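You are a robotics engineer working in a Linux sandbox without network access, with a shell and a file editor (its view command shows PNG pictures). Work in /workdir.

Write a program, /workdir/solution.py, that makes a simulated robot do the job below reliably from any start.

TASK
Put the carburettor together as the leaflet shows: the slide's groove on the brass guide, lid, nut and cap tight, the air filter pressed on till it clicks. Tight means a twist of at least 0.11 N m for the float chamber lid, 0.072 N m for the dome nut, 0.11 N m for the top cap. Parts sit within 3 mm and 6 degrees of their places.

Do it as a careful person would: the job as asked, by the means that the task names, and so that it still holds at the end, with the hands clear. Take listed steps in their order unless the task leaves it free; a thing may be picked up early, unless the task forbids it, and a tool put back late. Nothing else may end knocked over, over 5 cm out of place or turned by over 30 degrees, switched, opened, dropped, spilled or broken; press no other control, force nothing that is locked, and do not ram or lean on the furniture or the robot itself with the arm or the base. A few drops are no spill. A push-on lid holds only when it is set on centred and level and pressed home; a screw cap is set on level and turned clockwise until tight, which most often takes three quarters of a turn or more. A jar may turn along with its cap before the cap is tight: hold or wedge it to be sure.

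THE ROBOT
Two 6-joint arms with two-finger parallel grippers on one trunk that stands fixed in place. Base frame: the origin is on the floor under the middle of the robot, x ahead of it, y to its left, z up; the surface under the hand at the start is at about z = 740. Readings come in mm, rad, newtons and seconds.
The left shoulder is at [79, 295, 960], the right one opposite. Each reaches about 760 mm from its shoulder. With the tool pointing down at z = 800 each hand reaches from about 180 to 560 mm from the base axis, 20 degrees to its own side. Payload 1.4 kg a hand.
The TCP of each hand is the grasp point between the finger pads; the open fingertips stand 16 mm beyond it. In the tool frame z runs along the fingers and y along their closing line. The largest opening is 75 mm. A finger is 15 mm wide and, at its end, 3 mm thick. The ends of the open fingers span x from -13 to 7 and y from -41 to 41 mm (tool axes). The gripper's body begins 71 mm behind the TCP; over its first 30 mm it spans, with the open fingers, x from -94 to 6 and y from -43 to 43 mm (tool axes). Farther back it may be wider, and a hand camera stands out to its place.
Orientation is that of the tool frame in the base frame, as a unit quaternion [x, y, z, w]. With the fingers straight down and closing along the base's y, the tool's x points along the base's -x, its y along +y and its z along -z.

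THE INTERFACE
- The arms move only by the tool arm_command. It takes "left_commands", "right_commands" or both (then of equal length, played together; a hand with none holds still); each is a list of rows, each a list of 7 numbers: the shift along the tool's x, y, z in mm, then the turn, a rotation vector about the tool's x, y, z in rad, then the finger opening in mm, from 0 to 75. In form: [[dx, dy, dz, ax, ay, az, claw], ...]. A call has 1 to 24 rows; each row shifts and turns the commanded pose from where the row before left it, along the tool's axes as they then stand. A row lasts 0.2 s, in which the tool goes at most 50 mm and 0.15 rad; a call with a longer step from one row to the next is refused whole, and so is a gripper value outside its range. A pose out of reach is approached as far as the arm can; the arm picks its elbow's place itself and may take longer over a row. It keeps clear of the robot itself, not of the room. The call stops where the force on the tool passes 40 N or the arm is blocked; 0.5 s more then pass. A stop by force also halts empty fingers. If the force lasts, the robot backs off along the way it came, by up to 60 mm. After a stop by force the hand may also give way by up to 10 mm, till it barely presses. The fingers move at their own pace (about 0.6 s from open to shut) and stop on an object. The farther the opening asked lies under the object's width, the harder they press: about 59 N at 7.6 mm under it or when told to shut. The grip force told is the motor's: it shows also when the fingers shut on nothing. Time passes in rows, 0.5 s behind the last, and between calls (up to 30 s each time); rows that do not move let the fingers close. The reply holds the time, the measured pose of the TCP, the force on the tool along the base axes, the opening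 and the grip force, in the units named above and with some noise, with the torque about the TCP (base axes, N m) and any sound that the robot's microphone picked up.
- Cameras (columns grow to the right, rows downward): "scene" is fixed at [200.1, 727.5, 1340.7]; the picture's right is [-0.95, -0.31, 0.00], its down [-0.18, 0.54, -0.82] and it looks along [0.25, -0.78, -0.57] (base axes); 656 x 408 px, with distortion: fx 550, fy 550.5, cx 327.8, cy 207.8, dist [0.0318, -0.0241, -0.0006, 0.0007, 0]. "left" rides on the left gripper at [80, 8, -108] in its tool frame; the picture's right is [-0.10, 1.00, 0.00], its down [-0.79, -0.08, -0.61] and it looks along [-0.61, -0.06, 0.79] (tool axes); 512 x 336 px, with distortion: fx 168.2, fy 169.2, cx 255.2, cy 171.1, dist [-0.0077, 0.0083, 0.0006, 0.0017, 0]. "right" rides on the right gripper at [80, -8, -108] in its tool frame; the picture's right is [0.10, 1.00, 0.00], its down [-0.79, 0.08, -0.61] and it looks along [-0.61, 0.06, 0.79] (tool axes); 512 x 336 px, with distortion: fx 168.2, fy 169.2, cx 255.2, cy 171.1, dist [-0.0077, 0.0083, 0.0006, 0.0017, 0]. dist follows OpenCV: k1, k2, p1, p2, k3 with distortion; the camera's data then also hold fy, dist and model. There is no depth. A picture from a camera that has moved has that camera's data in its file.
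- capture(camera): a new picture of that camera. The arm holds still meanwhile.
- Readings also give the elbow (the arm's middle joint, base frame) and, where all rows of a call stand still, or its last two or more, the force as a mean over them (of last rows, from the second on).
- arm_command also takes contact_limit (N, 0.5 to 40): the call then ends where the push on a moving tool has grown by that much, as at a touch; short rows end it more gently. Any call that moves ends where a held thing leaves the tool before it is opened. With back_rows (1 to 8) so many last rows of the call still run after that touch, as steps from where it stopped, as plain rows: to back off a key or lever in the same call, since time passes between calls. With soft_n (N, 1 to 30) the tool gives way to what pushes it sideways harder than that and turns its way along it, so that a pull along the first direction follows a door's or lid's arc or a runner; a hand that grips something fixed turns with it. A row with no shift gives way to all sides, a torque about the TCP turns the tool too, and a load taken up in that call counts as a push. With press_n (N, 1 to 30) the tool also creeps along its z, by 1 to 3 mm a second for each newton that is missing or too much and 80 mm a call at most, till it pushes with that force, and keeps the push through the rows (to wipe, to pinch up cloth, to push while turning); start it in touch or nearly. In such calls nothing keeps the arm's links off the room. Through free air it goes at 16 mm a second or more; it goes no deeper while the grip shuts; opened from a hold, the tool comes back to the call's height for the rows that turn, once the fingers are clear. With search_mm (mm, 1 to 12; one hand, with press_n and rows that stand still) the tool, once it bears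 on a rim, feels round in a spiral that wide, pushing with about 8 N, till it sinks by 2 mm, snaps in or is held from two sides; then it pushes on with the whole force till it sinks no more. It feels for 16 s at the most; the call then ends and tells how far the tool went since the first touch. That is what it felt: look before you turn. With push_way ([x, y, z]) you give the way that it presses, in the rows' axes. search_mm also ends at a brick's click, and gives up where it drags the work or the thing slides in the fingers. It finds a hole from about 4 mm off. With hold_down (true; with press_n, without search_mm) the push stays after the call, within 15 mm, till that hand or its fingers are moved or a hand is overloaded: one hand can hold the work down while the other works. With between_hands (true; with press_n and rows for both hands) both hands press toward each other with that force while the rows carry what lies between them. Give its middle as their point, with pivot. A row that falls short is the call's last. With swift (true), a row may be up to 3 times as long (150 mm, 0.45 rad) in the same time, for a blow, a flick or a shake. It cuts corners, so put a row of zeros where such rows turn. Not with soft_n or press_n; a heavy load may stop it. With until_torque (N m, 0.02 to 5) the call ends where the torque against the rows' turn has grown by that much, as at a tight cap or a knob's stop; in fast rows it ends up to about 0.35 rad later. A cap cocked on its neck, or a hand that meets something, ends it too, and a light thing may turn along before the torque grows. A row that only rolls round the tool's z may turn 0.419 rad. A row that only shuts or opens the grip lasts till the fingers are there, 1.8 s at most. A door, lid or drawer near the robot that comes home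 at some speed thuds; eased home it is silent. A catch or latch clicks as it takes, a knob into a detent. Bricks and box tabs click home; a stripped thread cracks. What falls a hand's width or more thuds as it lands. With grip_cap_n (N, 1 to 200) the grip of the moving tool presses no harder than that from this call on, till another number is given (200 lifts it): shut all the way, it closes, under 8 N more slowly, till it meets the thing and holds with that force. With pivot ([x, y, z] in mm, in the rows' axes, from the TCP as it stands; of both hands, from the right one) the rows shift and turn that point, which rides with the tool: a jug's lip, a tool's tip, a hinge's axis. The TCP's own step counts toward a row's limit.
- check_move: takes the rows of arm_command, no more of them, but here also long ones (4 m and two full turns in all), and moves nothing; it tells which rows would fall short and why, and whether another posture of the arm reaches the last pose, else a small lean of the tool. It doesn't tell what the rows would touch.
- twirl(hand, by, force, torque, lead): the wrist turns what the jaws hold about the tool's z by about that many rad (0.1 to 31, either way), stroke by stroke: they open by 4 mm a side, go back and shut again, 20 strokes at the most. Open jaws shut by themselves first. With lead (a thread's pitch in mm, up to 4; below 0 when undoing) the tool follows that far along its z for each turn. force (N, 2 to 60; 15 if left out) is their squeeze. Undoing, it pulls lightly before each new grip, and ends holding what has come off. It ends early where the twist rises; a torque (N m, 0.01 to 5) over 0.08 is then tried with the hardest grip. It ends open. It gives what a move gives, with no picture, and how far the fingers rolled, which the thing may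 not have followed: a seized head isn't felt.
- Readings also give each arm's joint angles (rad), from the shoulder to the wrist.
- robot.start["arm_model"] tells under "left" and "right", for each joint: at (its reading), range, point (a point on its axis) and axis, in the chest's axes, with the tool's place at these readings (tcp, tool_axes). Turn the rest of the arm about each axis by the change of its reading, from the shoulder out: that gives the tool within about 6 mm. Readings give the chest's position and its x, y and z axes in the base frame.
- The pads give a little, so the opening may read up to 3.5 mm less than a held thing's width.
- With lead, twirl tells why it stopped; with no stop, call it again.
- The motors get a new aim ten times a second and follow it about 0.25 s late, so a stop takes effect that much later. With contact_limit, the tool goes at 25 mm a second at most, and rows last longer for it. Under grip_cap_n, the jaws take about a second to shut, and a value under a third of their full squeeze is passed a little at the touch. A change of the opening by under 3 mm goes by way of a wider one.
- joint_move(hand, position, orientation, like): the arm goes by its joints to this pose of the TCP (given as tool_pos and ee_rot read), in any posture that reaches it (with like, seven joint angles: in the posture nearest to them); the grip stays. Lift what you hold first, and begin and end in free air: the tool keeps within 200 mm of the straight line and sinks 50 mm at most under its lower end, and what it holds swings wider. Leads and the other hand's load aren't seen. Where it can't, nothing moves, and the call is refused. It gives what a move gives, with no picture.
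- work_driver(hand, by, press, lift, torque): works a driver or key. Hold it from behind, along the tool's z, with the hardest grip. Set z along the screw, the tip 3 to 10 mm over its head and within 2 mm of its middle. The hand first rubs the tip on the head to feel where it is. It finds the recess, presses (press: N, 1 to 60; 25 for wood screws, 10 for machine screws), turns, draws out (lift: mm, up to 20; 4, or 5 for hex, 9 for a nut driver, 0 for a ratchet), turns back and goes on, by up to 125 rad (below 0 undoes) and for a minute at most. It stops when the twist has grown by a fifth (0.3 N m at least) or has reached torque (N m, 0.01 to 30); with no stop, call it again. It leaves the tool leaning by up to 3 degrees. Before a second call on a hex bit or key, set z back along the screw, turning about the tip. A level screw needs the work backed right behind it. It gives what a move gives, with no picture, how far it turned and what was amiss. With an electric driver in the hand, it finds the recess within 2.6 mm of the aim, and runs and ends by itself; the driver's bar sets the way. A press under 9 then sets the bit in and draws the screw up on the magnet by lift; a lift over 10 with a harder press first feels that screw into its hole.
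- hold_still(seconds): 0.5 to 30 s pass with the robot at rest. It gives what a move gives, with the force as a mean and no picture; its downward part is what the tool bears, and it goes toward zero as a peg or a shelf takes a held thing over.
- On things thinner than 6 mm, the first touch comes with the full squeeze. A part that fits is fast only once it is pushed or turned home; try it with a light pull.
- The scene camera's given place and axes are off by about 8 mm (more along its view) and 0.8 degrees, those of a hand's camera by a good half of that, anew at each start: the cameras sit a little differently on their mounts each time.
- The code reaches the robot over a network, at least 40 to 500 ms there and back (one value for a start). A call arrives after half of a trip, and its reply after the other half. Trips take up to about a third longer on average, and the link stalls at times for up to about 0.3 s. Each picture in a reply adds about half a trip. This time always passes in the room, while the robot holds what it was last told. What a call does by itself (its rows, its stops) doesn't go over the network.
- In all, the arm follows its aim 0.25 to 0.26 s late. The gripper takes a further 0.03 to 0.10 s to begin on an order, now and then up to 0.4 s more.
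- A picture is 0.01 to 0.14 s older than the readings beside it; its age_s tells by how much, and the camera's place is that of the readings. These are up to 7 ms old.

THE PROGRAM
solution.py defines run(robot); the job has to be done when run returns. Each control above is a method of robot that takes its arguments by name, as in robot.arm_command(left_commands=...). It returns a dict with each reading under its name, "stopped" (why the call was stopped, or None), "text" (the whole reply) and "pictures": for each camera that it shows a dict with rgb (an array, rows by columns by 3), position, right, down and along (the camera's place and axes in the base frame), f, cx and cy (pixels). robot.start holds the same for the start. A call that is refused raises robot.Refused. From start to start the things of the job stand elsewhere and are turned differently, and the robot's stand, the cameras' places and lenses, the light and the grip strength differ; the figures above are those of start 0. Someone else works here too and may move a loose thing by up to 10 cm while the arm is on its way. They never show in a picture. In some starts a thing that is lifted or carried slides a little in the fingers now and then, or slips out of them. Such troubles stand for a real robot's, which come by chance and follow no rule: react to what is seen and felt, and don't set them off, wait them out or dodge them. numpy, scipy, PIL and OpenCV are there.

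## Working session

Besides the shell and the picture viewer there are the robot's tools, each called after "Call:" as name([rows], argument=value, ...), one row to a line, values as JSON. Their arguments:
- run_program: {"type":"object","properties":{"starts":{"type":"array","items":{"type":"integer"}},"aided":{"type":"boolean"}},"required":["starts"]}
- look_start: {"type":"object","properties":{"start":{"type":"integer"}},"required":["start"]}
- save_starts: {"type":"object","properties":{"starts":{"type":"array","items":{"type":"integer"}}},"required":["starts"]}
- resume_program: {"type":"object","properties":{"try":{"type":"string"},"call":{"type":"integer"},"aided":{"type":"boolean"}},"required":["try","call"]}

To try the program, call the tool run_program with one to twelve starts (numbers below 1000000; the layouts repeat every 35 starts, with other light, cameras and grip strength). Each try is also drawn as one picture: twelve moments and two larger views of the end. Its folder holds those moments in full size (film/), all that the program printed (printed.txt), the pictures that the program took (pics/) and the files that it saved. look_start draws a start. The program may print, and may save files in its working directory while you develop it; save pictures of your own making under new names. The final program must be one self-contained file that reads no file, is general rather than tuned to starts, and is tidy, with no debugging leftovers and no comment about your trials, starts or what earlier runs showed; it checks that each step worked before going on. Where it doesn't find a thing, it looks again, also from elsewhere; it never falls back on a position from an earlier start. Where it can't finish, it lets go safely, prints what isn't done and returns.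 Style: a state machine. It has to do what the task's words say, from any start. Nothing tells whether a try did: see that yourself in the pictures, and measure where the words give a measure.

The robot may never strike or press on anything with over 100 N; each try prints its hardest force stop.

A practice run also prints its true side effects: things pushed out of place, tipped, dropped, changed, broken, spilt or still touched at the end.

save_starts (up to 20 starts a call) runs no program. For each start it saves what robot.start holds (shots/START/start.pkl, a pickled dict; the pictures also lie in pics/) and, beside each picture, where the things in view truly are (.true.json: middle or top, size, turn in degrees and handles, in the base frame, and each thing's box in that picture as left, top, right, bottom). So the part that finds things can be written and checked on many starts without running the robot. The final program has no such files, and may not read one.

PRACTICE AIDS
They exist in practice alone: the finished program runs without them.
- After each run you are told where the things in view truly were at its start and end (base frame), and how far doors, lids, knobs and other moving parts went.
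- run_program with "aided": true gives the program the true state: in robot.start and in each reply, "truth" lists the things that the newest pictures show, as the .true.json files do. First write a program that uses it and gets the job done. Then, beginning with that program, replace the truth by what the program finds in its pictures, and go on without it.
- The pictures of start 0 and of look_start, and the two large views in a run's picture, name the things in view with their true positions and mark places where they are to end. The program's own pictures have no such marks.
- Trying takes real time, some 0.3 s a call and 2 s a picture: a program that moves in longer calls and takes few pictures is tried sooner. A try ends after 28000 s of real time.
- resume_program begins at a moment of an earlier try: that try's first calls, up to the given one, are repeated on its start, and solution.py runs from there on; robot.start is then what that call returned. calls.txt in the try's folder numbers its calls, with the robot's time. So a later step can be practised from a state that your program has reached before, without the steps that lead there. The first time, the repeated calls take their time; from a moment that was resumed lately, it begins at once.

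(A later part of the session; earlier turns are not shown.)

```bash
cd /workdir; cat dev/src/20_view.py dev/src/30_shape.py
```

```text
# ---------------------------------------------------------------- pictures

def given_pose(picture):
    axes = np.array([picture["right"], picture["down"], picture["along"]]).T
    return Pose(picture["position"], Rotation.from_matrix(axes).as_matrix())


def grey_of_gripper(picture):
    """The camera's colour cast, read off the grey gripper that is always in its picture."""
    colour = picture["rgb"][285:330, 225:285].reshape(-1, 3).mean(0) + 2
    return (colour / colour.mean()).astype(np.float32)


class View:
    """A picture without lens distortion and colour cast, with the place of its camera."""

    def __init__(self, picture, arm):
        self.arm, self.q, self.opening = arm, arm.q, arm.opening
        self.pose = arm.pose @ arm.mount
        self.K = np.array([[picture["f"], 0, picture["cx"]], [0, picture["fy"], picture["cy"]], [0, 0, 1]])
        self.size = picture["rgb"].shape[1::-1]
        maps = cv2.initUndistortRectifyMap(self.K, np.array(picture["dist"], float), None, self.K,
                                           self.size, cv2.CV_32FC1)
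        rgb = cv2.remap(picture["rgb"].astype(np.float32), *maps, cv2.INTER_CUBIC)
        inside = cv2.remap(np.ones(maps[0].shape, np.uint8), *maps, cv2.INTER_NEAREST)
        self.valid = cv2.erode(inside, np.ones((5, 5), np.uint8), borderValue=0)
        self.rgb = (np.maximum(rgb, 0) + 2) / arm.cast
        self.light = np.log(self.rgb @ np.float32([0.4, 0.45, 0.15]))
        smooth = np.log(blur(self.rgb, 0.8))
        self.red, self.yellow = smooth[..., 0] - smooth[..., 1], smooth[..., 1] - smooth[..., 2]
        bench = (self.red > 0.13) & (self.red < 0.42) & (self.yellow > 0.08) & (self.yellow < 0.42)
        bench = cv2.morphologyEx(bench.astype(np.uint8), cv2.MORPH_OPEN, np.ones((3, 3), np.uint8))
        self.bench = cv2.morphologyEx(bench, cv2.MORPH_CLOSE, np.ones((3, 3), np.uint8)) & self.valid
        tones = blur(self.rgb @ np.float32([[0.35, 2, 0], [0.45, -2, 1.6], [0.2, 0, -1.6]]), 0.6)
        level = blur(tones[..., 0], 3)[..., None] + 15
        self.slopes = [cv2.Scharr(tones, -1, *way) / 32 / level for way in ((1, 0), (0, 1))]
        self.past_hand = None

    @property
    def tool(self):
        return self.pose @ self.arm.mount.inverse()

    def shows(self, points):
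        """Which points lie inside the picture and not behind the hand."""
        pixels = self.project(points)
        inside = ((pixels > 3) & (pixels < np.array(self.size) - 4)).all(1)
        ahead = (points - self.pose.p) @ self.pose.R[:, 2] > 20
        return inside & ahead & ~Hand(self.tool, self.opening).hides(points, self.pose.p)

    def free_of(self, things):
        """A mask of the pixels in which neither the hand nor one of the things shows."""
        if self.past_hand is None:
            rows, columns = np.mgrid[2:self.size[1]:4, 2:self.size[0]:4]
            far = self.pose(300 * self.rays(np.c_[columns.ravel(), rows.ravel()]))
            hidden = Hand(self.tool, self.opening).hides(far, self.pose.p, 2.5).reshape(rows.shape)
            self.past_hand = cv2.resize(np.uint8(~hidden), self.size) & self.valid
        free = self.past_hand.copy()
        for shape, place in things:
            for solid in shape.solids:
                points = place(solid.skin[::3])
                if ((points - self.pose.p) @ self.pose.R[:, 2]).min() > 15:
                    hull = cv2.convexHull(self.project(points).round().astype(np.int32))
                    cv2.fillConvexPoly(free, hull, 0)
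                    cv2.polylines(free, [hull], True, 0, 2)
        return free.astype(np.float32)

    def likeness(self, colour, pixels):
        red, yellow, red_spread, yellow_spread = colour
        return np.exp(-((self.sample(self.red, pixels) - red) / red_spread) ** 2
                      - ((self.sample(self.yellow, pixels) - yellow) / yellow_spread) ** 2)

    def project(self, points, camera=None):
        camera = camera or self.pose
        local = (points - camera.p) @ camera.R
        return (local / np.maximum(local[..., 2:], 1.0)) @ self.K[:2].T

    def rays(self, pixels):
        """Unit rays through the pixels, in the camera's own axes."""
        return unit(np.c_[pixels, np.ones(len(pixels))] @ np.linalg.inv(self.K).T)

    def sample(self, image, pixels):
        pixels = np.asarray(pixels, np.float32)
        flat = pixels.reshape(-1, pixels.shape[-2], 2) if pixels.ndim > 2 else pixels[None]
        values = cv2.remap(image, flat, None, cv2.INTER_LINEAR)
        return values.reshape(pixels.shape[:-1] + image.shape[2:])

    def from_above(self, image, corner, shape, height=TABLE, cell=1.0):
        """The image laid on a level plane; rows run along x and columns along y from corner."""
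        plane = np.array([[0, cell, corner[0]], [cell, 0, corner[1]], [0, 0, height]])
        plane[:, 2] -= self.pose.p
        to_camera = self.pose.R.T @ plane
        flat = cv2.warpPerspective(image, self.K @ to_camera, shape[::-1],
                                   flags=cv2.INTER_LINEAR | cv2.WARP_INVERSE_MAP)
        a, b, c = to_camera[2]
        depth = (a * np.arange(shape[1]) + b * np.arange(shape[0])[:, None] + c).astype(np.float32)
        flat[depth < 10] = 0
        return flat, np.maximum(depth, 10)


class BenchMap:
    """The grain of mat and bench top at 1 mm a cell; it tells where a camera truly is."""

    CORNER, SHAPE, PATCH = np.array([100, -400]), (700, 800), 15

    def __init__(self):
        self.clear()

    def clear(self):
        self.total = np.zeros(self.SHAPE, np.float32)
        self.weight = np.zeros(self.SHAPE, np.float32)

    def grain(self, view):
        mask = cv2.erode(view.bench, np.ones((5, 5), np.uint8)).astype(np.float32)
        both, depth = view.from_above(np.dstack([view.light, mask]), self.CORNER, self.SHAPE)
        coarse = np.sqrt(depth ** 3 / (view.pose.p[2] - TABLE)) / view.K[0, 0]
        mask = ((both[..., 1] > 0.99) & (coarse < 2.4)).astype(np.float32)
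        light = both[..., 0] * mask
        detail = blur(light, 1) / (blur(mask, 1) + 1e-4) - blur(light, 4) / (blur(mask, 4) + 1e-4)
        return np.tanh(detail / 0.03) * mask, (mask / np.maximum(coarse, 0.8) ** 3).astype(np.float32)

    def add(self, view):
        grain, weight = self.grain(view)
        self.total += grain * weight
        self.weight += weight

    def match(self, view, reach):
        """Map cells that the view shows, and the camera's rays to them."""
        grain, weight = self.grain(view)
        known, half = self.total / (self.weight + 1e-6), self.PATCH
        shared = cv2.blur(((weight > 0) & (self.weight > 0)).astype(np.float32), (2 * half + 1,) * 2)
        cells, found = [], []
        for i, j in 48 + 16 * np.argwhere(shared[48:-48:16, 48:-48:16] > 0.6):
            wide = half + reach
            fit = cv2.matchTemplate(grain[i - wide:i + wide + 1, j - wide:j + wide + 1],
                                    known[i - half:i + half + 1, j - half:j + half + 1], cv2.TM_CCORR_NORMED)
            a, b = np.unravel_index(fit.argmax(), fit.shape)
            if fit[a, b] < 0.4 or not (0 < a < 2 * reach and 0 < b < 2 * reach):
                continue
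            n = fit[a - 1:a + 2, b - 1:b + 2].astype(float)
            mixed = (n[0, 2] + n[2, 0] - n[0, 0] - n[2, 2]) / 4
            bend = np.array([[2 * n[1, 1] - n[0, 1] - n[2, 1], mixed], [mixed, 2 * n[1, 1] - n[1, 0] - n[1, 2]]])
            if np.linalg.eigvalsh(bend)[0] > 0.02:
                fine = np.linalg.solve(bend, [(n[2, 1] - n[0, 1]) / 2, (n[1, 2] - n[1, 0]) / 2])
                cells.append([i, j])
                found.append(fine + [i + a - reach, j + b - reach])
        cells, found = (np.c_[np.reshape(c, (-1, 2)) + self.CORNER, np.full(len(c), TABLE)] for c in (cells, found))
        return cells, unit((found - view.pose.p) @ view.pose.R)

    def locate(self, view, reaches):
        """Moves the view to where it fits the map; returns how many patches agree."""
        expected, agree = view.pose, 0
        doubt = reaches[0] / 3
        for reach in reaches:
            cells, rays = self.match(view, reach)
            if len(cells) < 8:
                break
            for scale in np.geomspace(reach / 2, 0.4, 10):
                miss, slope = ray_misses(view.pose.p, rays @ view.pose.R.T, cells)
                size = np.linalg.norm(miss, axis=1)
                weight = 1 / (1 + (size / scale) ** 2) / max(scale, 0.6)
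                A = (slope * weight[:, None, None]).reshape(-1, 6)
                pull = A.T @ (miss * weight[:, None]).ravel() + expected.step_to(view.pose) / doubt ** 2
                view.pose = view.pose.stepped(-np.linalg.solve(A.T @ A + np.eye(6) / doubt ** 2, pull))
            agree = int((size < 0.3 + reaches[0] / 25).sum())
            agree *= agree > 0.3 * len(size)
        if agree < 12:
            view.pose = expected
            return 0
        return agree


def ray_misses(origins, rays, points):
    """By how much rays miss their points, and how that changes with a step of the camera."""
    to_point = points - origins
    distance = np.linalg.norm(to_point, axis=1)
    across = unit(np.cross(rays, [0.0, 1.0, 0.3]))
    basis = np.stack([across, np.cross(rays, across)], 1) * (LEVER / distance)[:, None, None]
    miss = np.einsum("nij,nj->ni", basis, to_point)
    basis = basis - miss[:, :, None] * (to_point / distance[:, None] ** 2)[:, None, :]
    return miss, -np.concatenate([basis, np.cross(to_point[:, None, :], basis) / LEVER], 2)


# How far the joints' zeros and the camera's mount may be off, and how far a pose strays from the model.
ERROR_SPREAD = np.array([1.5, 1.5, 2, 8, 4, 8, 0.3, 0.3, 0.3, 0.7, 0.7, 0.7, 9, 2.5, 3])
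ERRORS, POSE_SPREAD = len(ERROR_SPREAD), 0.5


def model_miss(view):
    """How far a view lies from its arm's model, and how that changes with the arm's errors."""
    arm = view.arm
    camera = arm.model_camera(view.q)
    tool, J = arm.jacobian(view.q + arm.offsets, camera.p - arm.errors[12:])
    return camera.step_to(view.pose), -np.hstack([J / LEVER, np.kron(np.eye(2), tool.R), np.eye(6, 3)])


def adjust_bundle(views, arms, bench):
    """Fits the views' poses, the map's patches and the arms' errors to each other."""
    matches = [bench.match(view, 5) for view in views]
    owner = np.concatenate([np.full(len(cells), i) for i, (cells, _) in enumerate(matches)])
    spots, spot = np.unique(np.vstack([cells for cells, _ in matches]), axis=0, return_inverse=True)
    rays = np.vstack([rays for _, rays in matches])
    first_arm, first_spot = 6 * len(views), 6 * len(views) + ERRORS * len(arms)
    size = first_spot + 2 * len(spots)
    columns = np.c_[6 * owner[:, None] + np.arange(6), first_spot + 2 * spot.reshape(-1, 1) + np.arange(2)]
    index = (np.repeat(np.arange(2 * len(owner)), 8), np.repeat(columns, 2, 0).ravel())
    for scale in (2.0, 1.0, 0.6, 0.4, 0.3, 0.3):
        origins, axes = np.array([v.pose.p for v in views]), np.array([v.pose.R for v in views])
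        miss, slope = ray_misses(origins[owner], np.einsum("nij,nj->ni", axes[owner], rays), spots[spot.ravel()])
        weight = 1 / np.sqrt(1 + (miss ** 2).sum(1) / scale ** 2) / 0.4
        slope = np.concatenate([slope, -slope[:, :, :2]], 2) * weight[:, None, None]
        blocks = [sparse.coo_matrix((slope.ravel(), index), (2 * len(owner), size))]
        misses = [(miss * weight[:, None]).ravel()]
        for i, view in enumerate(views):
            block, at = np.zeros((6, size)), first_arm + ERRORS * arms.index(view.arm)
            off, block[:, at:at + ERRORS] = model_miss(view)
            block[:, 6 * i:6 * i + 6] = np.eye(6)
            blocks.append(sparse.coo_matrix(block / POSE_SPREAD))
            misses.append(off / POSE_SPREAD)
        for k, arm in enumerate(arms):
            blocks.append(sparse.diags(1 / ERROR_SPREAD, first_arm + ERRORS * k, (ERRORS, size)))
            misses.append(arm.errors / ERROR_SPREAD)
        A = sparse.vstack(blocks).tocsr()
        step = -spsolve((A.T @ A + 1e-5 * sparse.eye(size)).tocsc(), A.T @ np.concatenate(misses))
        for i, view in enumerate(views):
            view.pose = view.pose.stepped(step[6 * i:6 * i + 6])
        for k, arm in enumerate(arms):
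            arm.errors = arm.errors + step[first_arm + ERRORS * k:first_arm + ERRORS * (k + 1)]
        spots[:, :2] += step[first_spot:].reshape(-1, 2)
    bench.clear()
    for view in views:
        bench.add(view)


def calibrate(views, arms, bench):
    """Builds the map from the views and learns both arms' errors; returns the views that fit."""
    bench.clear()
    for view in views:
        view.pose = view.arm.model_camera(view.q)
    waiting = sorted(views, key=lambda view: -(bench.grain(view)[1] > 0).sum())
    placed = [waiting.pop(0)]
    bench.add(placed[0])
    for _ in range(3):
        for view in list(waiting):
            kin = [other for other in placed if other.arm is view.arm] or placed
            other = min(kin, key=lambda other: length(other.pose.step_to(view.pose)))
            view.pose = view.arm.model_camera(view.q)
            if other.arm is view.arm:
                view.pose = other.pose @ other.arm.model_camera(other.q).inverse() @ view.pose
            if bench.locate(view, (32, 16, 8)):
                waiting.remove(view)
                placed.append(view)
                bench.add(view)
                if len(placed) in (3, 7):
                    adjust_bundle(placed, arms, bench)
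        adjust_bundle(placed, arms, bench)
    return placed


# ---------------------------------------------------------------- fitting outlines

class Solid:
    """A turned shape: its outline of (radius, height) from the foot up, and the circles that show."""

    def __init__(self, outline, rims=(), at=None):
        self.radii, self.heights = np.array(outline, float).T
        self.heights = self.heights + 1e-6 * np.arange(len(outline))
        self.rims, self.at = rims, at or Pose()
        rings = []
        for ends in zip(outline, outline[1:]):
            for radius, height in np.linspace(*ends, int(length(np.subtract(*ends)) / 4) + 2):
                rings.append(circle(radius, height, int(1.6 * radius) + 3))
        self.skin = self.at(np.vstack(rings))

    def moved(self, pose):
        return Solid(np.c_[self.radii, self.heights], self.rims, pose @ self.at)

    def holds(self, points, margin=0.3):
        local = (points - self.at.p) @ self.at.R
        height = local[..., 2]
        return ((height > self.heights[0] + margin) & (height < self.heights[-1] - margin)
                & (np.hypot(local[..., 0], local[..., 1]) < np.interp(height, self.heights, self.radii) - margin))

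    def edges(self, eye):
        """Points and tangents of the rims and of the outline as seen from eye."""
        eye = self.at.inverse()(eye)
        points, tangents = [np.zeros((0, 3))], [np.zeros((0, 3))]
        for radius, height in self.rims:
            points.append(circle(radius, height, int(12 + 2.6 * radius)))
            tangents.append(unit(np.cross(UP, points[-1])))
        for i in range(len(self.radii) - 1):
            out, up = np.diff(self.radii[i:i + 2])[0], np.diff(self.heights[i:i + 2])[0]
            if up < 0.5:
                continue
            count = int(np.ceil(np.hypot(out, up) / 1.5))
            share = (np.arange(count) + 0.5) / count
            radius, height = self.radii[i] + out * share, self.heights[i] + up * share
            cosine = (radius + out / up * (eye[2] - height)) / max(np.hypot(*eye[:2]), 1e-6)
            radius, height, cosine = (values[np.abs(cosine) < 1] for values in (radius, height, cosine))
            for side in (-1, 1):
                angle = heading(eye) + side * np.arccos(cosine)
                points.append(np.c_[radius * np.cos(angle), radius * np.sin(angle), height])
                tangents.append(unit(np.c_[out * np.cos(angle), out * np.sin(angle), np.full(len(angle), up)]))
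        return self.at(np.vstack(points)), np.vstack(tangents) @ self.at.R.T


class Shape:
    """Solids that move together."""

    STEPS = np.array([0.7, 1.5, 2.5, 4, 6, 8, 11, 14, 18, 23, 29, 36, 44, 54, 66, 80])

    def __init__(self, solids):
        self.solids = solids
        self.skin = np.vstack([solid.skin for solid in solids])
        self.radius = float(np.hypot(*self.skin[:, :2].T).max())
        self.height = float(self.skin[:, 2].max())

    def hides(self, points, eye):
        probes = points[:, None] + unit(eye - points)[:, None] * self.STEPS[:, None]
        return np.any([solid.holds(probes).any(1) for solid in self.solids], 0)

    def edges(self, eye):
        points, tangents = (np.vstack(values) for values in zip(*[solid.edges(eye) for solid in self.solids]))
        seen = ~self.hides(points, eye)
        return points[seen], tangents[seen]


def seen_edges(view, shape, pose, screens=()):
    """A shape's visible edge points, their pixels and their normals in a view."""
    points, tangents = shape.edges(pose.inverse()(view.pose.p))
    world = pose(points)
    pixels = view.project(world)
    along = unit(view.project(world + 0.2 * tangents @ pose.R.T) - pixels)
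    seen = view.shows(world)
    for screen, place in screens:
        if length((place.p - pose.p)[:2]) < screen.radius + shape.radius + 80:
            seen &= ~screen.hides(place.inverse()(world), place.inverse()(view.pose.p))
    return points[seen], pixels[seen], np.c_[-along[seen, 1], along[seen, 0]]


def edge_strength(view, pixels, normals):
    """How sharply the colour changes across the normals, and along them."""
    slopes = view.sample(view.slopes[0], pixels), view.sample(view.slopes[1], pixels)
    x, y = normals[..., :1], normals[..., 1:]
    return (np.linalg.norm(slopes[0] * x + slopes[1] * y, axis=-1),
            np.linalg.norm(slopes[1] * x - slopes[0] * y, axis=-1))


def edge_score(view, pixels, normals):
    across, along = edge_strength(view, pixels, normals)
    return np.tanh(across / 0.1) - np.tanh(along / 0.1)


def edge_totals(views, shape, pose, others, screens=()):
    """How well the shape lies on the views' edges at each of other poses near the given one."""
    totals = np.zeros(len(others.p))
    for view in views:
        points, _, normals = seen_edges(view, shape, pose, screens)
        if len(points) > 10:
            totals += edge_score(view, view.project(others(points)), normals).sum(1)
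    return totals


def best_of(views, shape, pose, others, screens=()):
    totals = edge_totals(views, shape, pose, others, screens)
    return others[totals.argmax()] if totals.any() else pose


def shifted_by(pose, shifts):
    return Pose(pose.p + shifts, np.tile(pose.R, (len(shifts), 1, 1)))


def turned_by(pose, angles, centre=None):
    """The pose turned by each angle about an upright axis through its own place, or through centre."""
    centre, R = pose.p if centre is None else centre, about_z(angles)
    return Pose(centre + R @ (pose.p - centre), R @ pose.R)


def level_shifts(reach, cell):
    ticks = np.arange(-reach, reach + cell / 2, cell)
    return np.array([[x, y, 0] for x in ticks for y in ticks if x * x + y * y <= 1.1 * reach * reach])


def edge_misses(view, pixels, normals, reach):
    """How far along its normal each point's nearest clear edge lies, and how much it counts."""
    ticks = np.arange(-reach - 0.5, reach + 0.51, 0.25)
    across, along = edge_strength(view, pixels[:, None] + normals[:, None] * ticks[:, None], normals[:, None])
    middle = across[:, 1:-1]
    peak = (middle >= across[:, :-2]) & (middle > across[:, 2:]) & (middle > 1.3 * along[:, 1:-1])
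    worth = peak * np.tanh(middle / 0.12) * np.exp(-0.5 * (ticks[1:-1] / reach) ** 2)
    row, at = np.arange(len(pixels)), worth.argmax(1) + 1
    before, top, after = across[row, at - 1], across[row, at], across[row, at + 1]
    fine = np.clip((after - before) / (2 * (2 * top - before - after) + 1e-9), -0.5, 0.5)
    return ticks[at] + 0.25 * fine, (worth.max(1) > 0) * np.tanh(top / 0.1)


LEVEL = (20, 20, 0, 0, 0, 0)              # a round thing that stands on a known height
LEVEL_TURNED = (20, 20, 0, 0, 0, 200)     # one whose turn shows as well


def refine(views, shape, pose, spread, expected=None, axes=np.eye(3), screens=(), reaches=(2.5, 1.5, 1.5, 1, 1)):
    """Moves a shape onto the edges in the views.

    spread tells how far it may stray from expected along and about axes (turns times LEVER).
    Returns the pose and the share of its edge points that lie on edges."""
    expected = expected or pose
    freedom = np.kron(np.eye(2), axes) * np.array(spread, float)
    share = 0.0
    for reach in reaches:
        rows, misses, worths = [], [], []
        for view in views:
            points, pixels, normals = seen_edges(view, shape, pose, screens)
            if len(points) > 5:
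                miss, worth = edge_misses(view, pixels, normals, reach)
                world = pose(points)
                slope = np.stack([((view.project(world + 0.1 * way) - pixels) * normals).sum(1) / 0.1
                                  for way in np.eye(3)], 1)
                rows.append(np.c_[slope, np.cross(world - pose.p, slope) / LEVER] @ freedom)
                misses.append(miss)
                worths.append(worth)
        if not rows:
            return pose, 0.0
        A, miss, worth = np.vstack(rows), np.concatenate(misses), np.concatenate(worths)
        strayed, step = np.linalg.pinv(freedom) @ expected.step_to(pose), np.zeros(6)
        for _ in range(3):
            left = miss - A @ step
            weight = (worth / (1 + (left / (0.35 * reach)) ** 2) / 0.6 ** 2)[:, None]
            step = np.linalg.solve(A.T @ (weight * A) + np.eye(6), (weight * A).T @ miss - strayed)
        pose = pose.stepped(freedom @ step)
        share = float((worth * (np.abs(left) < 0.6)).sum() / max(len(left), 40))
    return pose, share


# The edges of a finger that its camera sees against the bench, and how far a camera may be off its mount.
FINGER_EDGES = [((7, 2.5, 14), (7, 4.5, 3), 7), ((7.3, 2.6, -1), (6.7, 20.6, -44), 24),
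                ((-12, -0.2, 5.8), (-50, 2.5, -35.7), 20)]
MOUNT_SPREAD = np.array([4, 4, 5, 1, 1, 1])


def finger_edges(view, mount):
    """Points on the fingers' edges in the tool frame, their pixels and their normals."""
    lines = [(np.linspace(*edge) + [0, view.opening / 2, 0]) * [1, side, 1]
             for edge in FINGER_EDGES for side in (-1, 1)]
    along = np.vstack([unit(np.gradient(view.project(line, mount), axis=0)) for line in lines])
    points = np.vstack(lines)
    return points, view.project(points, mount), np.c_[-along[:, 1], along[:, 0]]


def fit_mount(views, given):
    """Where the camera truly sits on its hand, from the fingers in its pictures."""
    shifts = np.mgrid[-10:11, -9:10, -14:15].reshape(3, -1).T.astype(float)
    score = -0.02 * (shifts ** 2).sum(1)
    for view in views[:4]:
        points, _, normals = finger_edges(view, given)
        score += edge_score(view, view.project(points - shifts[:, None], given), normals).sum(1)
    mount = given.shifted(shifts[score.argmax()])
    for reach in (2, 2, 1.5, 1, 1):
        rows, misses = [np.diag(1 / MOUNT_SPREAD)], [-given.step_to(mount) / MOUNT_SPREAD]
        for view in views:
            points, pixels, normals = finger_edges(view, mount)
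            miss, worth = edge_misses(view, pixels, normals, reach)
            weight = np.sqrt(worth / (1 + (miss / (0.3 * reach)) ** 2) / len(views)) / 0.5
            slope = [((view.project(points, mount.stepped(0.01 * way)) - pixels) * normals).sum(1) / 0.01
                     for way in np.eye(6)]
            rows.append((slope * weight).T)
            misses.append(miss * weight)
        mount = mount.stepped(np.linalg.lstsq(np.vstack(rows), np.concatenate(misses), rcond=None)[0])
    return mount
```

```bash
cd /workdir; cat dev/src/40_parts.py dev/src/50_bench.py
```

```text
# ---------------------------------------------------------------- the parts

# Colours as log(red / green) and log(green / blue), and how far each may stray.
GREY, BRASS, GREEN = (0.01, 0.03, 0.1, 0.12), (0.22, 0.62, 0.2, 0.22), (-0.6, 0.43, 0.4, 0.3)
WIRE, MAT = (0.095, 0.09, 0.07, 0.06), (0.26, 0.16, 0.07, 0.06)


class Mark:
    """A round patch of one colour on a part; the colour is not expected around it."""

    def __init__(self, colour, height, radius, x=0.0, around=0.6):
        inside = np.vstack([[0, 0, height], circle(0.7 * radius, height, 6)])
        self.colour, self.around = colour, around
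        self.points = np.vstack([inside, circle(radius + 4, height, 8)]) + [x, 0, 0]


@dataclass(eq=False)
class Part:
    """What a part looks like, how it is held and where it goes; places are in the body's frame."""
    name: str
    shape: Shape
    marks: list
    width: float                 # between the fingers
    grip: float                  # height of the pads over its foot
    force: float                 # of the grip, N
    seat: Pose = field(default_factory=Pose)     # of its foot when it is home
    mouth: float = 0.0           # height at which its foot meets the bore, stud or thread
    depth: float = 0.0           # how far the hand takes it past the mouth
    thread: float = 0.0          # rad from the first bite to its seat
    keyed: bool = False          # whether its turn matters

    def at_height(self, height):
        return Pose([self.seat.p[0], 0, height])


ALONG_X, ALONG_Y = turn([0, np.pi / 2, 0]), turn([-np.pi / 2, 0, 0])

# The body's origin is under the tower; x points to the brass screw and the guide, -y out of the intake.
CHAMBER, TUBE_HEIGHT, TUBE_END = -46.0, 33.7, 34.0
DOME = [(6.3 * np.cos(a), 9.7 + 6.3 * np.sin(a)) for a in np.linspace(0, np.pi / 2, 7)]

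BODY = Part("body", Shape([
    Solid([(19.3, 0), (19.7, 50)], [(19.7, 50), (15.3, 50), (19.3, 0)], Pose([CHAMBER, 0, 0])),
    Solid([(16, 0), (16, 5), (13.6, 14), (13.6, 76)], [(13.6, 76), (8.8, 76), (16, 0)]),
    Solid([(11.4, -TUBE_END), (12.4, -33), (12.4, -27), (13.2, -27), (13.2, 25.5), (14.1, 25.5), (14.1, 32),
           (12.1, TUBE_END)],
          [(8.7, -TUBE_END), (11.4, -TUBE_END), (13.2, -27), (14.1, 25.5), (9, TUBE_END), (12.1, TUBE_END)],
          Pose([0, 0, TUBE_HEIGHT], ALONG_Y)),
    Solid([(2, 12), (2, 20), (4.3, 20), (4.3, 24.4)], [(4.3, 24.4)], Pose([0, 0, 28.8], ALONG_X))]),
    [Mark(GREY, 75, 13.6, around=0.4), Mark(GREY, 49, 19.7, CHAMBER), Mark(GREY, 40, 13.6, around=0)],
    width=27.2, grip=64, force=55, keyed=True)
FLOAT = Part("float", Shape([
    Solid([(11, 0), (13.7, 2.8), (13.7, 22.6), (11, 26), (1, 26), (1, 36)], [(13.7, 2.8), (13.7, 22.6), (11, 26)])]),
    [Mark(BRASS, 22, 13.7)], width=27.4, grip=18, force=25, seat=Pose([CHAMBER, 0, 12]), mouth=50, depth=8)
LID = Part("lid", Shape([
    Solid([(15, 0), (15, 5.2), (20.8, 5.2), (20.8, 13.6), (9, 13.6), (9, 14.8), (3.8, 14.8), (3.8, 34)],
          [(20.8, 5.2), (20.8, 13.6), (3.8, 34)])]),
    [Mark(GREY, 13, 20.8), Mark(BRASS, 28, 3, around=0.3)],
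    width=41.6, grip=12, force=45, seat=Pose([CHAMBER, 0, 45]), mouth=50, depth=2, thread=1130 * DEG)
UNION = Part("union", Shape([
    Solid([(8.8, 0), (8.8, 9.9), (8.1, 10.8)], [(8.8, 0), (8.8, 9.9), (3.9, 10.8)]),
    Solid([(2.7, -23), (2.7, -8)], [(2.7, -23)], Pose([0, 0, 5.8], ALONG_X))]),
    [Mark(GREEN, 8, 8.8), Mark(GREEN, 6, 2.5, -17, around=0.3)],
    width=17.6, grip=8.5, force=25, seat=Pose([CHAMBER, 0, 61]), mouth=79, depth=16, keyed=True)
NUT = Part("nut", Shape([Solid([(7.4, 0), (7.4, 9)] + DOME, [(7.4, 0)])]), [Mark(BRASS, 8, 7)],
           width=14.5, grip=8, force=45, seat=Pose([CHAMBER, 0, 74]), mouth=79, depth=1, thread=1300 * DEG)
SLIDE = Part("slide", Shape([Solid([(8.5, 0), (8.5, 30), (2.9, 30), (2.9, 33)], [(8.5, 0), (8.5, 30)])]),
             [Mark(GREY, 30, 8.5, around=0.8)],
             width=17, grip=26, force=25, seat=Pose([0, 0, 24]), mouth=76, depth=15, keyed=True)
SPRING = Part("spring", Shape([Solid([(6, 0), (6, 30)], [(5.5, 0), (5.5, 30)])]),
              [Mark(WIRE, 22, 5.5), Mark(WIRE, 8, 5.5)],
              width=12, grip=25, force=12, seat=Pose([0, 0, 54]), mouth=76, depth=13)
CAP = Part("cap", Shape([
    Solid([(16.6, 0), (16.6, 9.6), (13.2, 14), (9.2, 18), (3.5, 20), (3.5, 25), (2.2, 25), (2.2, 29)],
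          [(16.6, 0), (16.6, 9.6)])]),
    [Mark(GREY, 9, 16.6), Mark(BRASS, 24, 2.5, around=0.3)],
    width=33.2, grip=8, force=45, seat=Pose([0, 0, 70]), mouth=76, depth=3, thread=1070 * DEG)
FILTER = Part("filter", Shape([
    Solid([(17, 0), (17, 9.6), (24.6, 9.6), (24.6, 10.8), (23.7, 10.8), (23.7, 25), (24.6, 25), (24.6, 26),
           (12, 27.3), (0, 28)], [(24.6, 9.6), (24.6, 25.5)])]),
    [Mark(GREY, 26, 24.6, around=0.8)],
    width=48, grip=18, force=50, seat=Pose([0, -27, TUBE_HEIGHT], ALONG_Y.T @ about_z(-np.pi / 2)))

STEPS = [FLOAT, LID, UNION, NUT, SLIDE, SPRING, CAP, FILTER]           # in the leaflet's order
BY_LOOKS = [BODY, FILTER, UNION, LID, CAP, FLOAT, NUT, SLIDE, SPRING]  # the easiest to tell first
LOPSIDED = (BODY, UNION)                                               # their outlines show their turn


# ---------------------------------------------------------------- finding parts

def colour_scores(views, masks, marks, places):
    """How well the marks' colours show with the part at each of the places."""
    score = 0
    for mark in marks:
        points, sums, counts = places(mark.points), 0, 0
        for view, free in zip(views, masks):
            pixels = view.project(points)
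            nearness = (200 / np.linalg.norm(places.p - view.pose.p, axis=1))[:, None] ** 2
            weight = view.sample(free, pixels) * nearness
            sums, counts = sums + view.likeness(mark.colour, pixels) * weight, counts + weight
        inside, around = (sums[:, part].sum(1) / (counts[:, part].sum(1) + 0.5) for part in (slice(7), slice(7, 15)))
        score = score + np.maximum(inside - mark.around * around, 0) / len(marks)
    return score


def turned_places(centres, yaws):
    """Upright poses at each centre with each yaw."""
    return Pose(np.repeat(centres, len(yaws), 0), about_z(np.tile(yaws, len(centres))))


def peaks(scores, keys, apart, count=10):
    """The indices of the best scores whose keys lie apart."""
    scores, found = scores.copy(), []
    while len(found) < count and scores.max(initial=0) > 0.08:
        found.append(scores.argmax())
        scores[np.linalg.norm(keys - keys[found[-1]], axis=1) < apart] = 0
    return found


def settle(views, part, shape, place, reach, screens):
    """Moves a standing part onto its edges; returns the place and the share of edges that fit."""
    place = best_of(views, shape, place, shifted_by(place, level_shifts(reach, 1.2)), screens)
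    if part not in LOPSIDED:
        return refine(views, shape, place, LEVEL, screens=screens)
    place = best_of(views, shape, place, turned_by(place, np.arange(-12, 13) * DEG), screens)
    place = best_of(views, shape, place, shifted_by(place, level_shifts(2.4, 0.8)), screens)
    return refine(views, shape, place, LEVEL_TURNED, screens=screens)


def find(views, part, shape, centres, known):
    """The likeliest place of a standing part among the centres, and how sure that is."""
    masks = [view.free_of(known) for view in views]
    places = turned_places(centres, [0.0])
    scores = colour_scores(views, masks, part.marks[:1] if part in LOPSIDED else part.marks, places)
    places = places[peaks(scores, centres, 14)]
    if part in LOPSIDED and len(places.p):
        places = turned_places(places.p, np.arange(0, 360, 8) * DEG)
        scores = colour_scores(views, masks, part.marks, places)
        places = places[peaks(scores, np.c_[places.p, 30 * places.R[:, 0]], 14)]
    best = (None, 0.0)
    for place in places:
        near = nearest_views(views, place.p + UP * shape.height / 2)
        place, share = settle(near, part, shape, place, 3 + shape.radius / 8, known)
        sure = share * colour_scores(views, masks, part.marks, place[None])[0]
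        best = max(best, (place, sure), key=lambda found: found[1])
        if DEBUG: DEBUG.append((part.name, place, share, sure)) #dev
    return best


def nearest_views(views, point, count=5):
    return sorted((view for view in views if view.shows(point[None])[0]),
                  key=lambda view: length(view.pose.p - point))[:count]


def groove_scores(view, place, screens=()):
    """How much a view speaks for each turn of the slide, in steps of 2 degrees from its present one."""
    free = view.free_of(screens)

    def ring(radius, height):
        pixels = view.project(place(circle(radius, height, 180)))
        tones = np.stack([view.sample(image, pixels) for image in (view.light, view.red, view.yellow)], 1)
        seen = view.sample(free, pixels)
        return [(np.roll(tones, shift, 0), np.roll(seen, shift) > 0.9) for shift in (0, 14, -14)]

    (middle, a), (before, b), (after, c) = ring(7.2, 30)
    notch = np.minimum(before - middle, after - middle)[:, 0] + 3 * np.minimum(middle - before, middle - after)[:, 1]
    score = np.tanh(notch / 0.4) * (a & b & c)
    facing = circle(1, 0, 180) @ unit(place.inverse()(view.pose.p) * [1, 1, 0])
    for height in (6, 12, 18, 24):
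        (middle, a), (before, b), (after, c) = ring(7.8, height)
        bar = np.minimum(before - middle, after - middle)[:, 0]
        score += 0.4 * np.tanh(bar / 0.4) * (a & b & c) * np.clip(2.5 * (facing - 0.4), 0, 1)
    return np.maximum(score, -0.2) * (200 / length(view.pose.p - place.p)) ** 2


def groove_turn(scores):
    """The turn that the scores speak for, and by how much it beats any other."""
    scores = sum(np.roll(scores, shift) for shift in range(-3, 4)) / 7
    best = scores.argmax()
    return wrap(best * 2 * DEG), scores[best] - np.roll(scores, -best)[15:-15].max()


# ---------------------------------------------------------------- what the robot knows of the bench

class Plan:
    """A plan view of the bench in cells; rows run along x and columns along y."""

    CORNER, CELL, SHAPE = np.array([40, -520]), 2, (420, 520)

    @classmethod
    def cells(cls, points):
        cells = np.clip(((points[..., :2] - cls.CORNER) / cls.CELL + 0.5).astype(int), 0, np.array(cls.SHAPE) - 1)
        return cells[..., 0], cells[..., 1]

    @classmethod
    def inside(cls, mask):
        """How far each cell lies inside a mask, in mm."""
        return cls.CELL * cv2.distanceTransform(np.uint8(mask), cv2.DIST_L2, 5)

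    @classmethod
    def patches(cls, mask, least):
        """The outlines of those patches of a mask that cover more than least mm2."""
        mask = cv2.morphologyEx(np.uint8(mask), cv2.MORPH_OPEN, disc(3))
        outlines = cv2.findContours(mask, cv2.RETR_EXTERNAL, cv2.CHAIN_APPROX_SIMPLE)[0]
        return [outline for outline in outlines if cv2.contourArea(outline) * cls.CELL ** 2 > least]

    @classmethod
    def filled(cls, outline):
        return cv2.fillPoly(np.zeros(cls.SHAPE, np.uint8), [outline], 1) > 0


def map_ground(views):
    """The mat's mask, and the heights of what is not bench: the leaflet leans back, the rest is low."""
    total, weight = np.zeros(Plan.SHAPE + (4,)), np.full(Plan.SHAPE + (1,), 1e-12)
    for view in views:
        layers = np.dstack([view.red, view.yellow, view.light, view.bench, view.free_of([])]).astype(np.float32)
        flat, depth = view.from_above(layers, Plan.CORNER, Plan.SHAPE, cell=Plan.CELL)
        worth = ((flat[..., 4] > 0.99) & (depth < 600))[..., None] / depth[..., None] ** 2
        total, weight = total + flat[..., :4] * worth, weight + worth
    red, yellow, light, bench = np.moveaxis(total / weight, 2, 0)
    patches = Plan.patches((bench > 0.6) & (red - yellow > 0.035), 20000)
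    if not patches:
        raise Trouble("the mat is not in sight")
    mat = Plan.filled(cv2.convexHull(max(patches, key=cv2.contourArea)))
    other = cv2.morphologyEx(np.uint8((bench < 0.5) & ~mat), cv2.MORPH_OPEN, disc(14))
    other[:np.flatnonzero(mat.any(1))[0] + 15] = 0
    heights = np.clip(1.5 * Plan.inside(other) - 20, 0, 55)
    white = (np.hypot(red, yellow) < 0.15) & (light > np.median(light[mat]) + 0.45)
    off_mat = Plan.inside(~mat)
    for outline in Plan.patches(cv2.morphologyEx(np.uint8(white), cv2.MORPH_CLOSE, disc(10)) & other, 10000):
        leaflet = Plan.filled(outline)
        heights = np.maximum(heights, leaflet * np.minimum(1.9 * (off_mat - off_mat[leaflet].min() + 4), 270))
    return mat, np.float32(TABLE + heights)


class Relief:
    """How high things stand, widened by three margins."""

    MARGINS = TIGHT, FAIR, WIDE = 4, 8, 16

    def __init__(self, ground, things):
        self.heights = ground.copy()
        for shape, place in things:
            points = place(shape.skin)
            np.maximum.at(self.heights, Plan.cells(points), points[:, 2])
        self.widened = {margin: cv2.dilate(self.heights, disc(margin // Plan.CELL)) for margin in self.MARGINS}

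    def gap(self, points, margin):
        """How far a set of points, or each of many sets, stays above everything."""
        return (points[..., 2] - self.widened[margin][Plan.cells(points)]).min(-1)

    def hover(self, points):
        """By how much points must rise before they may swing about."""
        return 12 - self.gap(points, self.WIDE)


@dataclass
class Load:
    """A part in a hand; hold is its pose in the tool frame."""
    part: Part
    arm: Arm
    hold: Pose

    @property
    def pose(self):
        return self.arm.pose @ self.hold


def hold_of(part, tool, place):
    """A standing part's pose in a hand that has shut on it: the pads centre it and set it square."""
    if not part.keyed:
        place = Pose(place.p, about_z(heading(tool.R[:, 1]) - np.pi / 2))
    hold = tool.inverse() @ place
    axis = hold.R[:, 2]
    return Pose(hold.p * [1, 0, 1], turn(np.cross(axis, unit(axis * [1, 0, 1]))) @ hold.R)


NEAREST = 125.0     # least x of a hand: the robot's stand lies behind it
SEEN = 0.3          # share of a part's edges that must show where it is expected
FOUND = 0.1         # how sure a search has to be


def gap_between(arm, q, other, other_q):
    (centres, radii), (other_centres, other_radii) = arm.bulk(q), other.bulk(other_q)
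    return (np.linalg.norm(centres[:, None] - other_centres, axis=2) - radii[:, None] - other_radii).min()


class Bench:
    """The arms, the map and the places of the parts; moves the arms without touching anything."""

    def __init__(self, robot):
        self.link = Link(robot)
        self.arms = [Arm(self.link, side) for side in ("left", "right")]
        self.map = BenchMap()
        self.mat = None
        self.ground = np.full(Plan.SHAPE, TABLE, np.float32)
        self.places = {}                # of the parts that stand on the bench
        self.fitted = {}                # the poses of those on the body, in its frame
        self.assembly = BODY.shape
        self.load = None
        self.groove = np.zeros(180)     # what speaks for each turn of the slide's groove

    def other(self, arm):
        return self.arms[arm is self.arms[0]]

    def shape(self, part):
        return self.assembly if part is BODY else part.shape

    def handle(self, part):
        """The width and the height at which a part is gripped."""
        if part is BODY and CAP in self.fitted:
            return CAP.width, CAP.seat.p[2] + CAP.grip
        return part.width, part.grip

    def assembled(self, but=None):
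        return Shape(BODY.shape.solids + [solid.moved(pose) for part, pose in self.fitted.items()
                                          if part is not but for solid in part.shape.solids])

    def put_on(self, part, pose):
        self.fitted[part] = pose
        self.assembly = self.assembled()

    def take_off(self, part):
        del self.fitted[part]
        self.assembly = self.assembled()

    def things(self, *but):
        return [(self.shape(part), place) for part, place in self.places.items() if part not in but]

    def screens(self, but=None):
        """What may hide a part from a camera."""
        held = [(self.shape(self.load.part), self.load.pose)] if self.load and self.load.part is not but else []
        return self.things(but) + held

    def relief(self, *but):
        return Relief(self.ground, self.things(*but))

    # -- looking

    def capture(self, arm):
        return View(self.link.call("capture", camera=arm.side)["pictures"][arm.side], arm)

    def look(self, arm):
        """Takes a picture and corrects the arm's pose by the map."""
        view = self.capture(arm)
        if self.map.locate(view, (8, 4)):
            arm.drift = view.pose @ arm.model_camera(view.q).inverse()
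            self.map.add(view)
        else: note('   not located') #dev
        keep(self, view) #dev
        return view

    def with_groove(self, view, pose):
        """The slide's pose, turned to where this view and the earlier ones show its groove."""
        self.groove = self.groove + groove_scores(view, pose, self.screens(but=SLIDE))
        angle = groove_turn(self.groove)[0]
        self.groove = np.roll(self.groove, -round(angle / (2 * DEG)))
        note('   groove %.0f conf %.2f' % (angle / DEG, groove_turn(self.groove)[1])) #dev
        return pose @ Pose(R=about_z(angle))

    def search(self, views, part, centres):
        """Looks for a part whose place is not known; returns whether it is found."""
        place, sure = find(views, part, self.shape(part), centres, self.screens(but=part))
        note('   search', part.name, place and place.p[:2], '%.2f' % sure) #dev
        self.places.pop(part, None)
        if sure < FOUND:
            return False
        if part is SLIDE:
            self.groove[:] = 0
            for view in nearest_views(views, place.p + 30 * UP, 8):
                place = self.with_groove(view, place)
        self.places[part] = place
        return True

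    def sight(self, view, part):
        """Finds a standing part at or near its place; returns whether that has changed much."""
        known = self.places[part]
        place, share = settle([view], part, self.shape(part), known, 4, self.screens(but=part))
        note('   sight', part.name, known.step_to(place)[[0, 1, 5]] / [1, 1, LEVER * DEG], '%.2f' % share, versus(part, place)) #dev
        if share > SEEN:
            self.places[part] = self.with_groove(view, place) if part is SLIDE else place
        elif not self.search([view], part, known.p + level_shifts(130, 3)):
            snap(self, view, known.p, part.name + ' lost') #dev
            raise Trouble(f"the {part.name} is not where it was")
        snap(self, view, self.places[part].p + UP * self.shape(part).height / 2, part.name) #dev
        step = known.step_to(self.places[part])
        return length(step[:3]) > 8 or (part.keyed and abs(step[5]) > 8 * DEG * LEVER)

    def sight_turned(self, view, centre, most):
        """Finds the body after it may have turned clockwise about a centre; returns the angle."""
        known, screens, best = self.places[BODY], self.screens(but=BODY), (-np.inf, None)
        for place in turned_by(known, np.arange(8 * DEG, -most - 12 * DEG, -8 * DEG), centre):
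            others = shifted_by(place, level_shifts(7, 1.4))
            totals = edge_totals([view], self.assembly, place, others, screens)
            best = max(best, (totals.max(), others[totals.argmax()]), key=lambda option: option[0])
        self.places[BODY] = best[1]
        self.sight(view, BODY)
        return wrap(known.yaw - self.places[BODY].yaw)

    def sight_load(self, view):
        """Finds the held part between the fingers."""
        load, shape = self.load, self.shape(self.load.part)
        pose = view.tool @ load.hold
        across = unit(np.cross(view.tool.R[:, 1], pose.R[:, 2]))
        axes = np.c_[across, np.cross(pose.R[:, 2], across), pose.R[:, 2]]
        pose = best_of([view], shape, pose, shifted_by(pose, np.outer(np.arange(-5, 5.1, 0.5), across)))
        pose, share = refine([view], shape, pose, (3, 0.3, 0, 0, 0, 20 * (load.part in LOPSIDED)), axes=axes)
        if load.part is SLIDE:
            pose = self.with_groove(view, pose)
        note('   load', load.part.name, (view.tool @ load.hold).step_to(pose)[:3] @ axes, '%.2f' % share, versus(load.part, pose)) #dev
        load.hold = view.tool.inverse() @ pose
        snap(self, view, pose([0, 0, shape.height / 2]), load.part.name + ' held') #dev

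    def sight_fitted(self, view, part):
        """How far a fitted part stands proud of its seat, and the share of its edges that show."""
        body = self.places[BODY]
        pose, screens = body @ self.fitted[part], [(self.assembled(but=part), body)]
        shifts = np.outer(np.arange(-4, 6.1, 0.5), pose.R[:, 2])
        pose = best_of([view], part.shape, pose, shifted_by(pose, shifts), screens)
        pose, share = refine([view], part.shape, pose, (0, 0, 5, 0, 0, 0), axes=pose.R, screens=screens)
        return (body @ part.seat).inverse()(pose.p)[2], share

    def sight_spout(self, view):
        """By how much the union is turned off its seat."""
        seat, screens = self.places[BODY] @ UNION.seat, [(self.assembled(but=UNION), self.places[BODY])]
        places = turned_by(seat, np.arange(0, 360, 4) * DEG)
        place = places[colour_scores([view], [view.free_of([])], UNION.marks[1:], places).argmax()]
        place = best_of([view], UNION.shape, place, turned_by(place, np.arange(-12, 13) * DEG), screens)
        angle = wrap(refine([view], UNION.shape, place, (0, 0, 0, 0, 0, 200), screens=screens)[0].yaw - seat.yaw)
        self.put_on(UNION, UNION.seat @ Pose(R=about_z(angle)))
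        return angle

    # -- moving

    def skin(self, arm, claw):
        """The hand and its load in the tool frame."""
        if self.load and self.load.arm is arm:
            return np.vstack([hand_skin(arm.opening), self.load.hold(self.shape(self.load.part).skin[::3])])
        return hand_skin(max(arm.opening, claw or 0))

    def rise(self, arm, least=0.0):
        """Lifts the hand straight up till it may swing about, or as far as the arm reaches."""
        pose = arm.pose
        heights = np.arange(max(least, self.relief().hover(pose(self.skin(arm, None)))), 3, -3.0)
        heights = [height for height in heights if arm.room(arm.postures(pose.raised(height))) > 0.03]
        if heights:
            arm.glide(pose.raised(heights[0]), 7)

    def travel(self, arm, goal, claw=None, relief=None):
        """Swings the arm to a pose of the tool, arching over whatever is in the way."""
        arm.drift = Pose()
        relief, skin, other = relief or self.relief(), self.skin(arm, claw), self.other(arm)
        other_q = other.q

        def room(q):
            points = arm.pose_at(q)(skin)
            return min(relief.gap(points, Relief.FAIR) - 6, points[:, 0].min() - NEAREST,
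                       gap_between(arm, q, other, other_q) - 10)

        start, end = arm.q, arm.solve(goal)
        needed = min(room(start) - 1, room(end) - 1, 0)
        middle = arm.solve(Pose([340, 0.55 * arm.base[1], 880], tool_axes(0)))
        for by_way_of in ([], [middle]):
            for lift in (0, 0.03, 0.06, 0.1, 0.15, 0.22, 0.3):
                stops = [start] + [arm.lifted(q, lift) for q in [start, *by_way_of, end]] + [end]
                if all(room(q) >= needed for q in along(stops, 0.025)):
                    return arm.follow(along(stops, 0.09), claw)
        raise Trouble(f"the {arm.side} arm finds no free way")

    def park(self, arm, relief=None):
        goal = Pose([230, np.sign(arm.base[1]) * 300, 980], tool_axes(0))
        if length(arm.pose.step_to(goal)) > 40:
            self.travel(arm, goal, relief=relief)


def along(stops, pace):
    """Joint angles along a broken line, about pace apart, closer at its ends."""
    marks = np.r_[0, np.cumsum(np.abs(np.diff(stops, axis=0)).sum(1) + 1e-6)]
    share = np.linspace(0, 1, int(marks[-1] / pace) + 4)[1:]
    share = 0.6 * share + 0.4 * share * share * (3 - 2 * share)
    return list(np.stack([np.interp(share * marks[-1], marks, joint) for joint in np.transpose(stops)], 1))
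```

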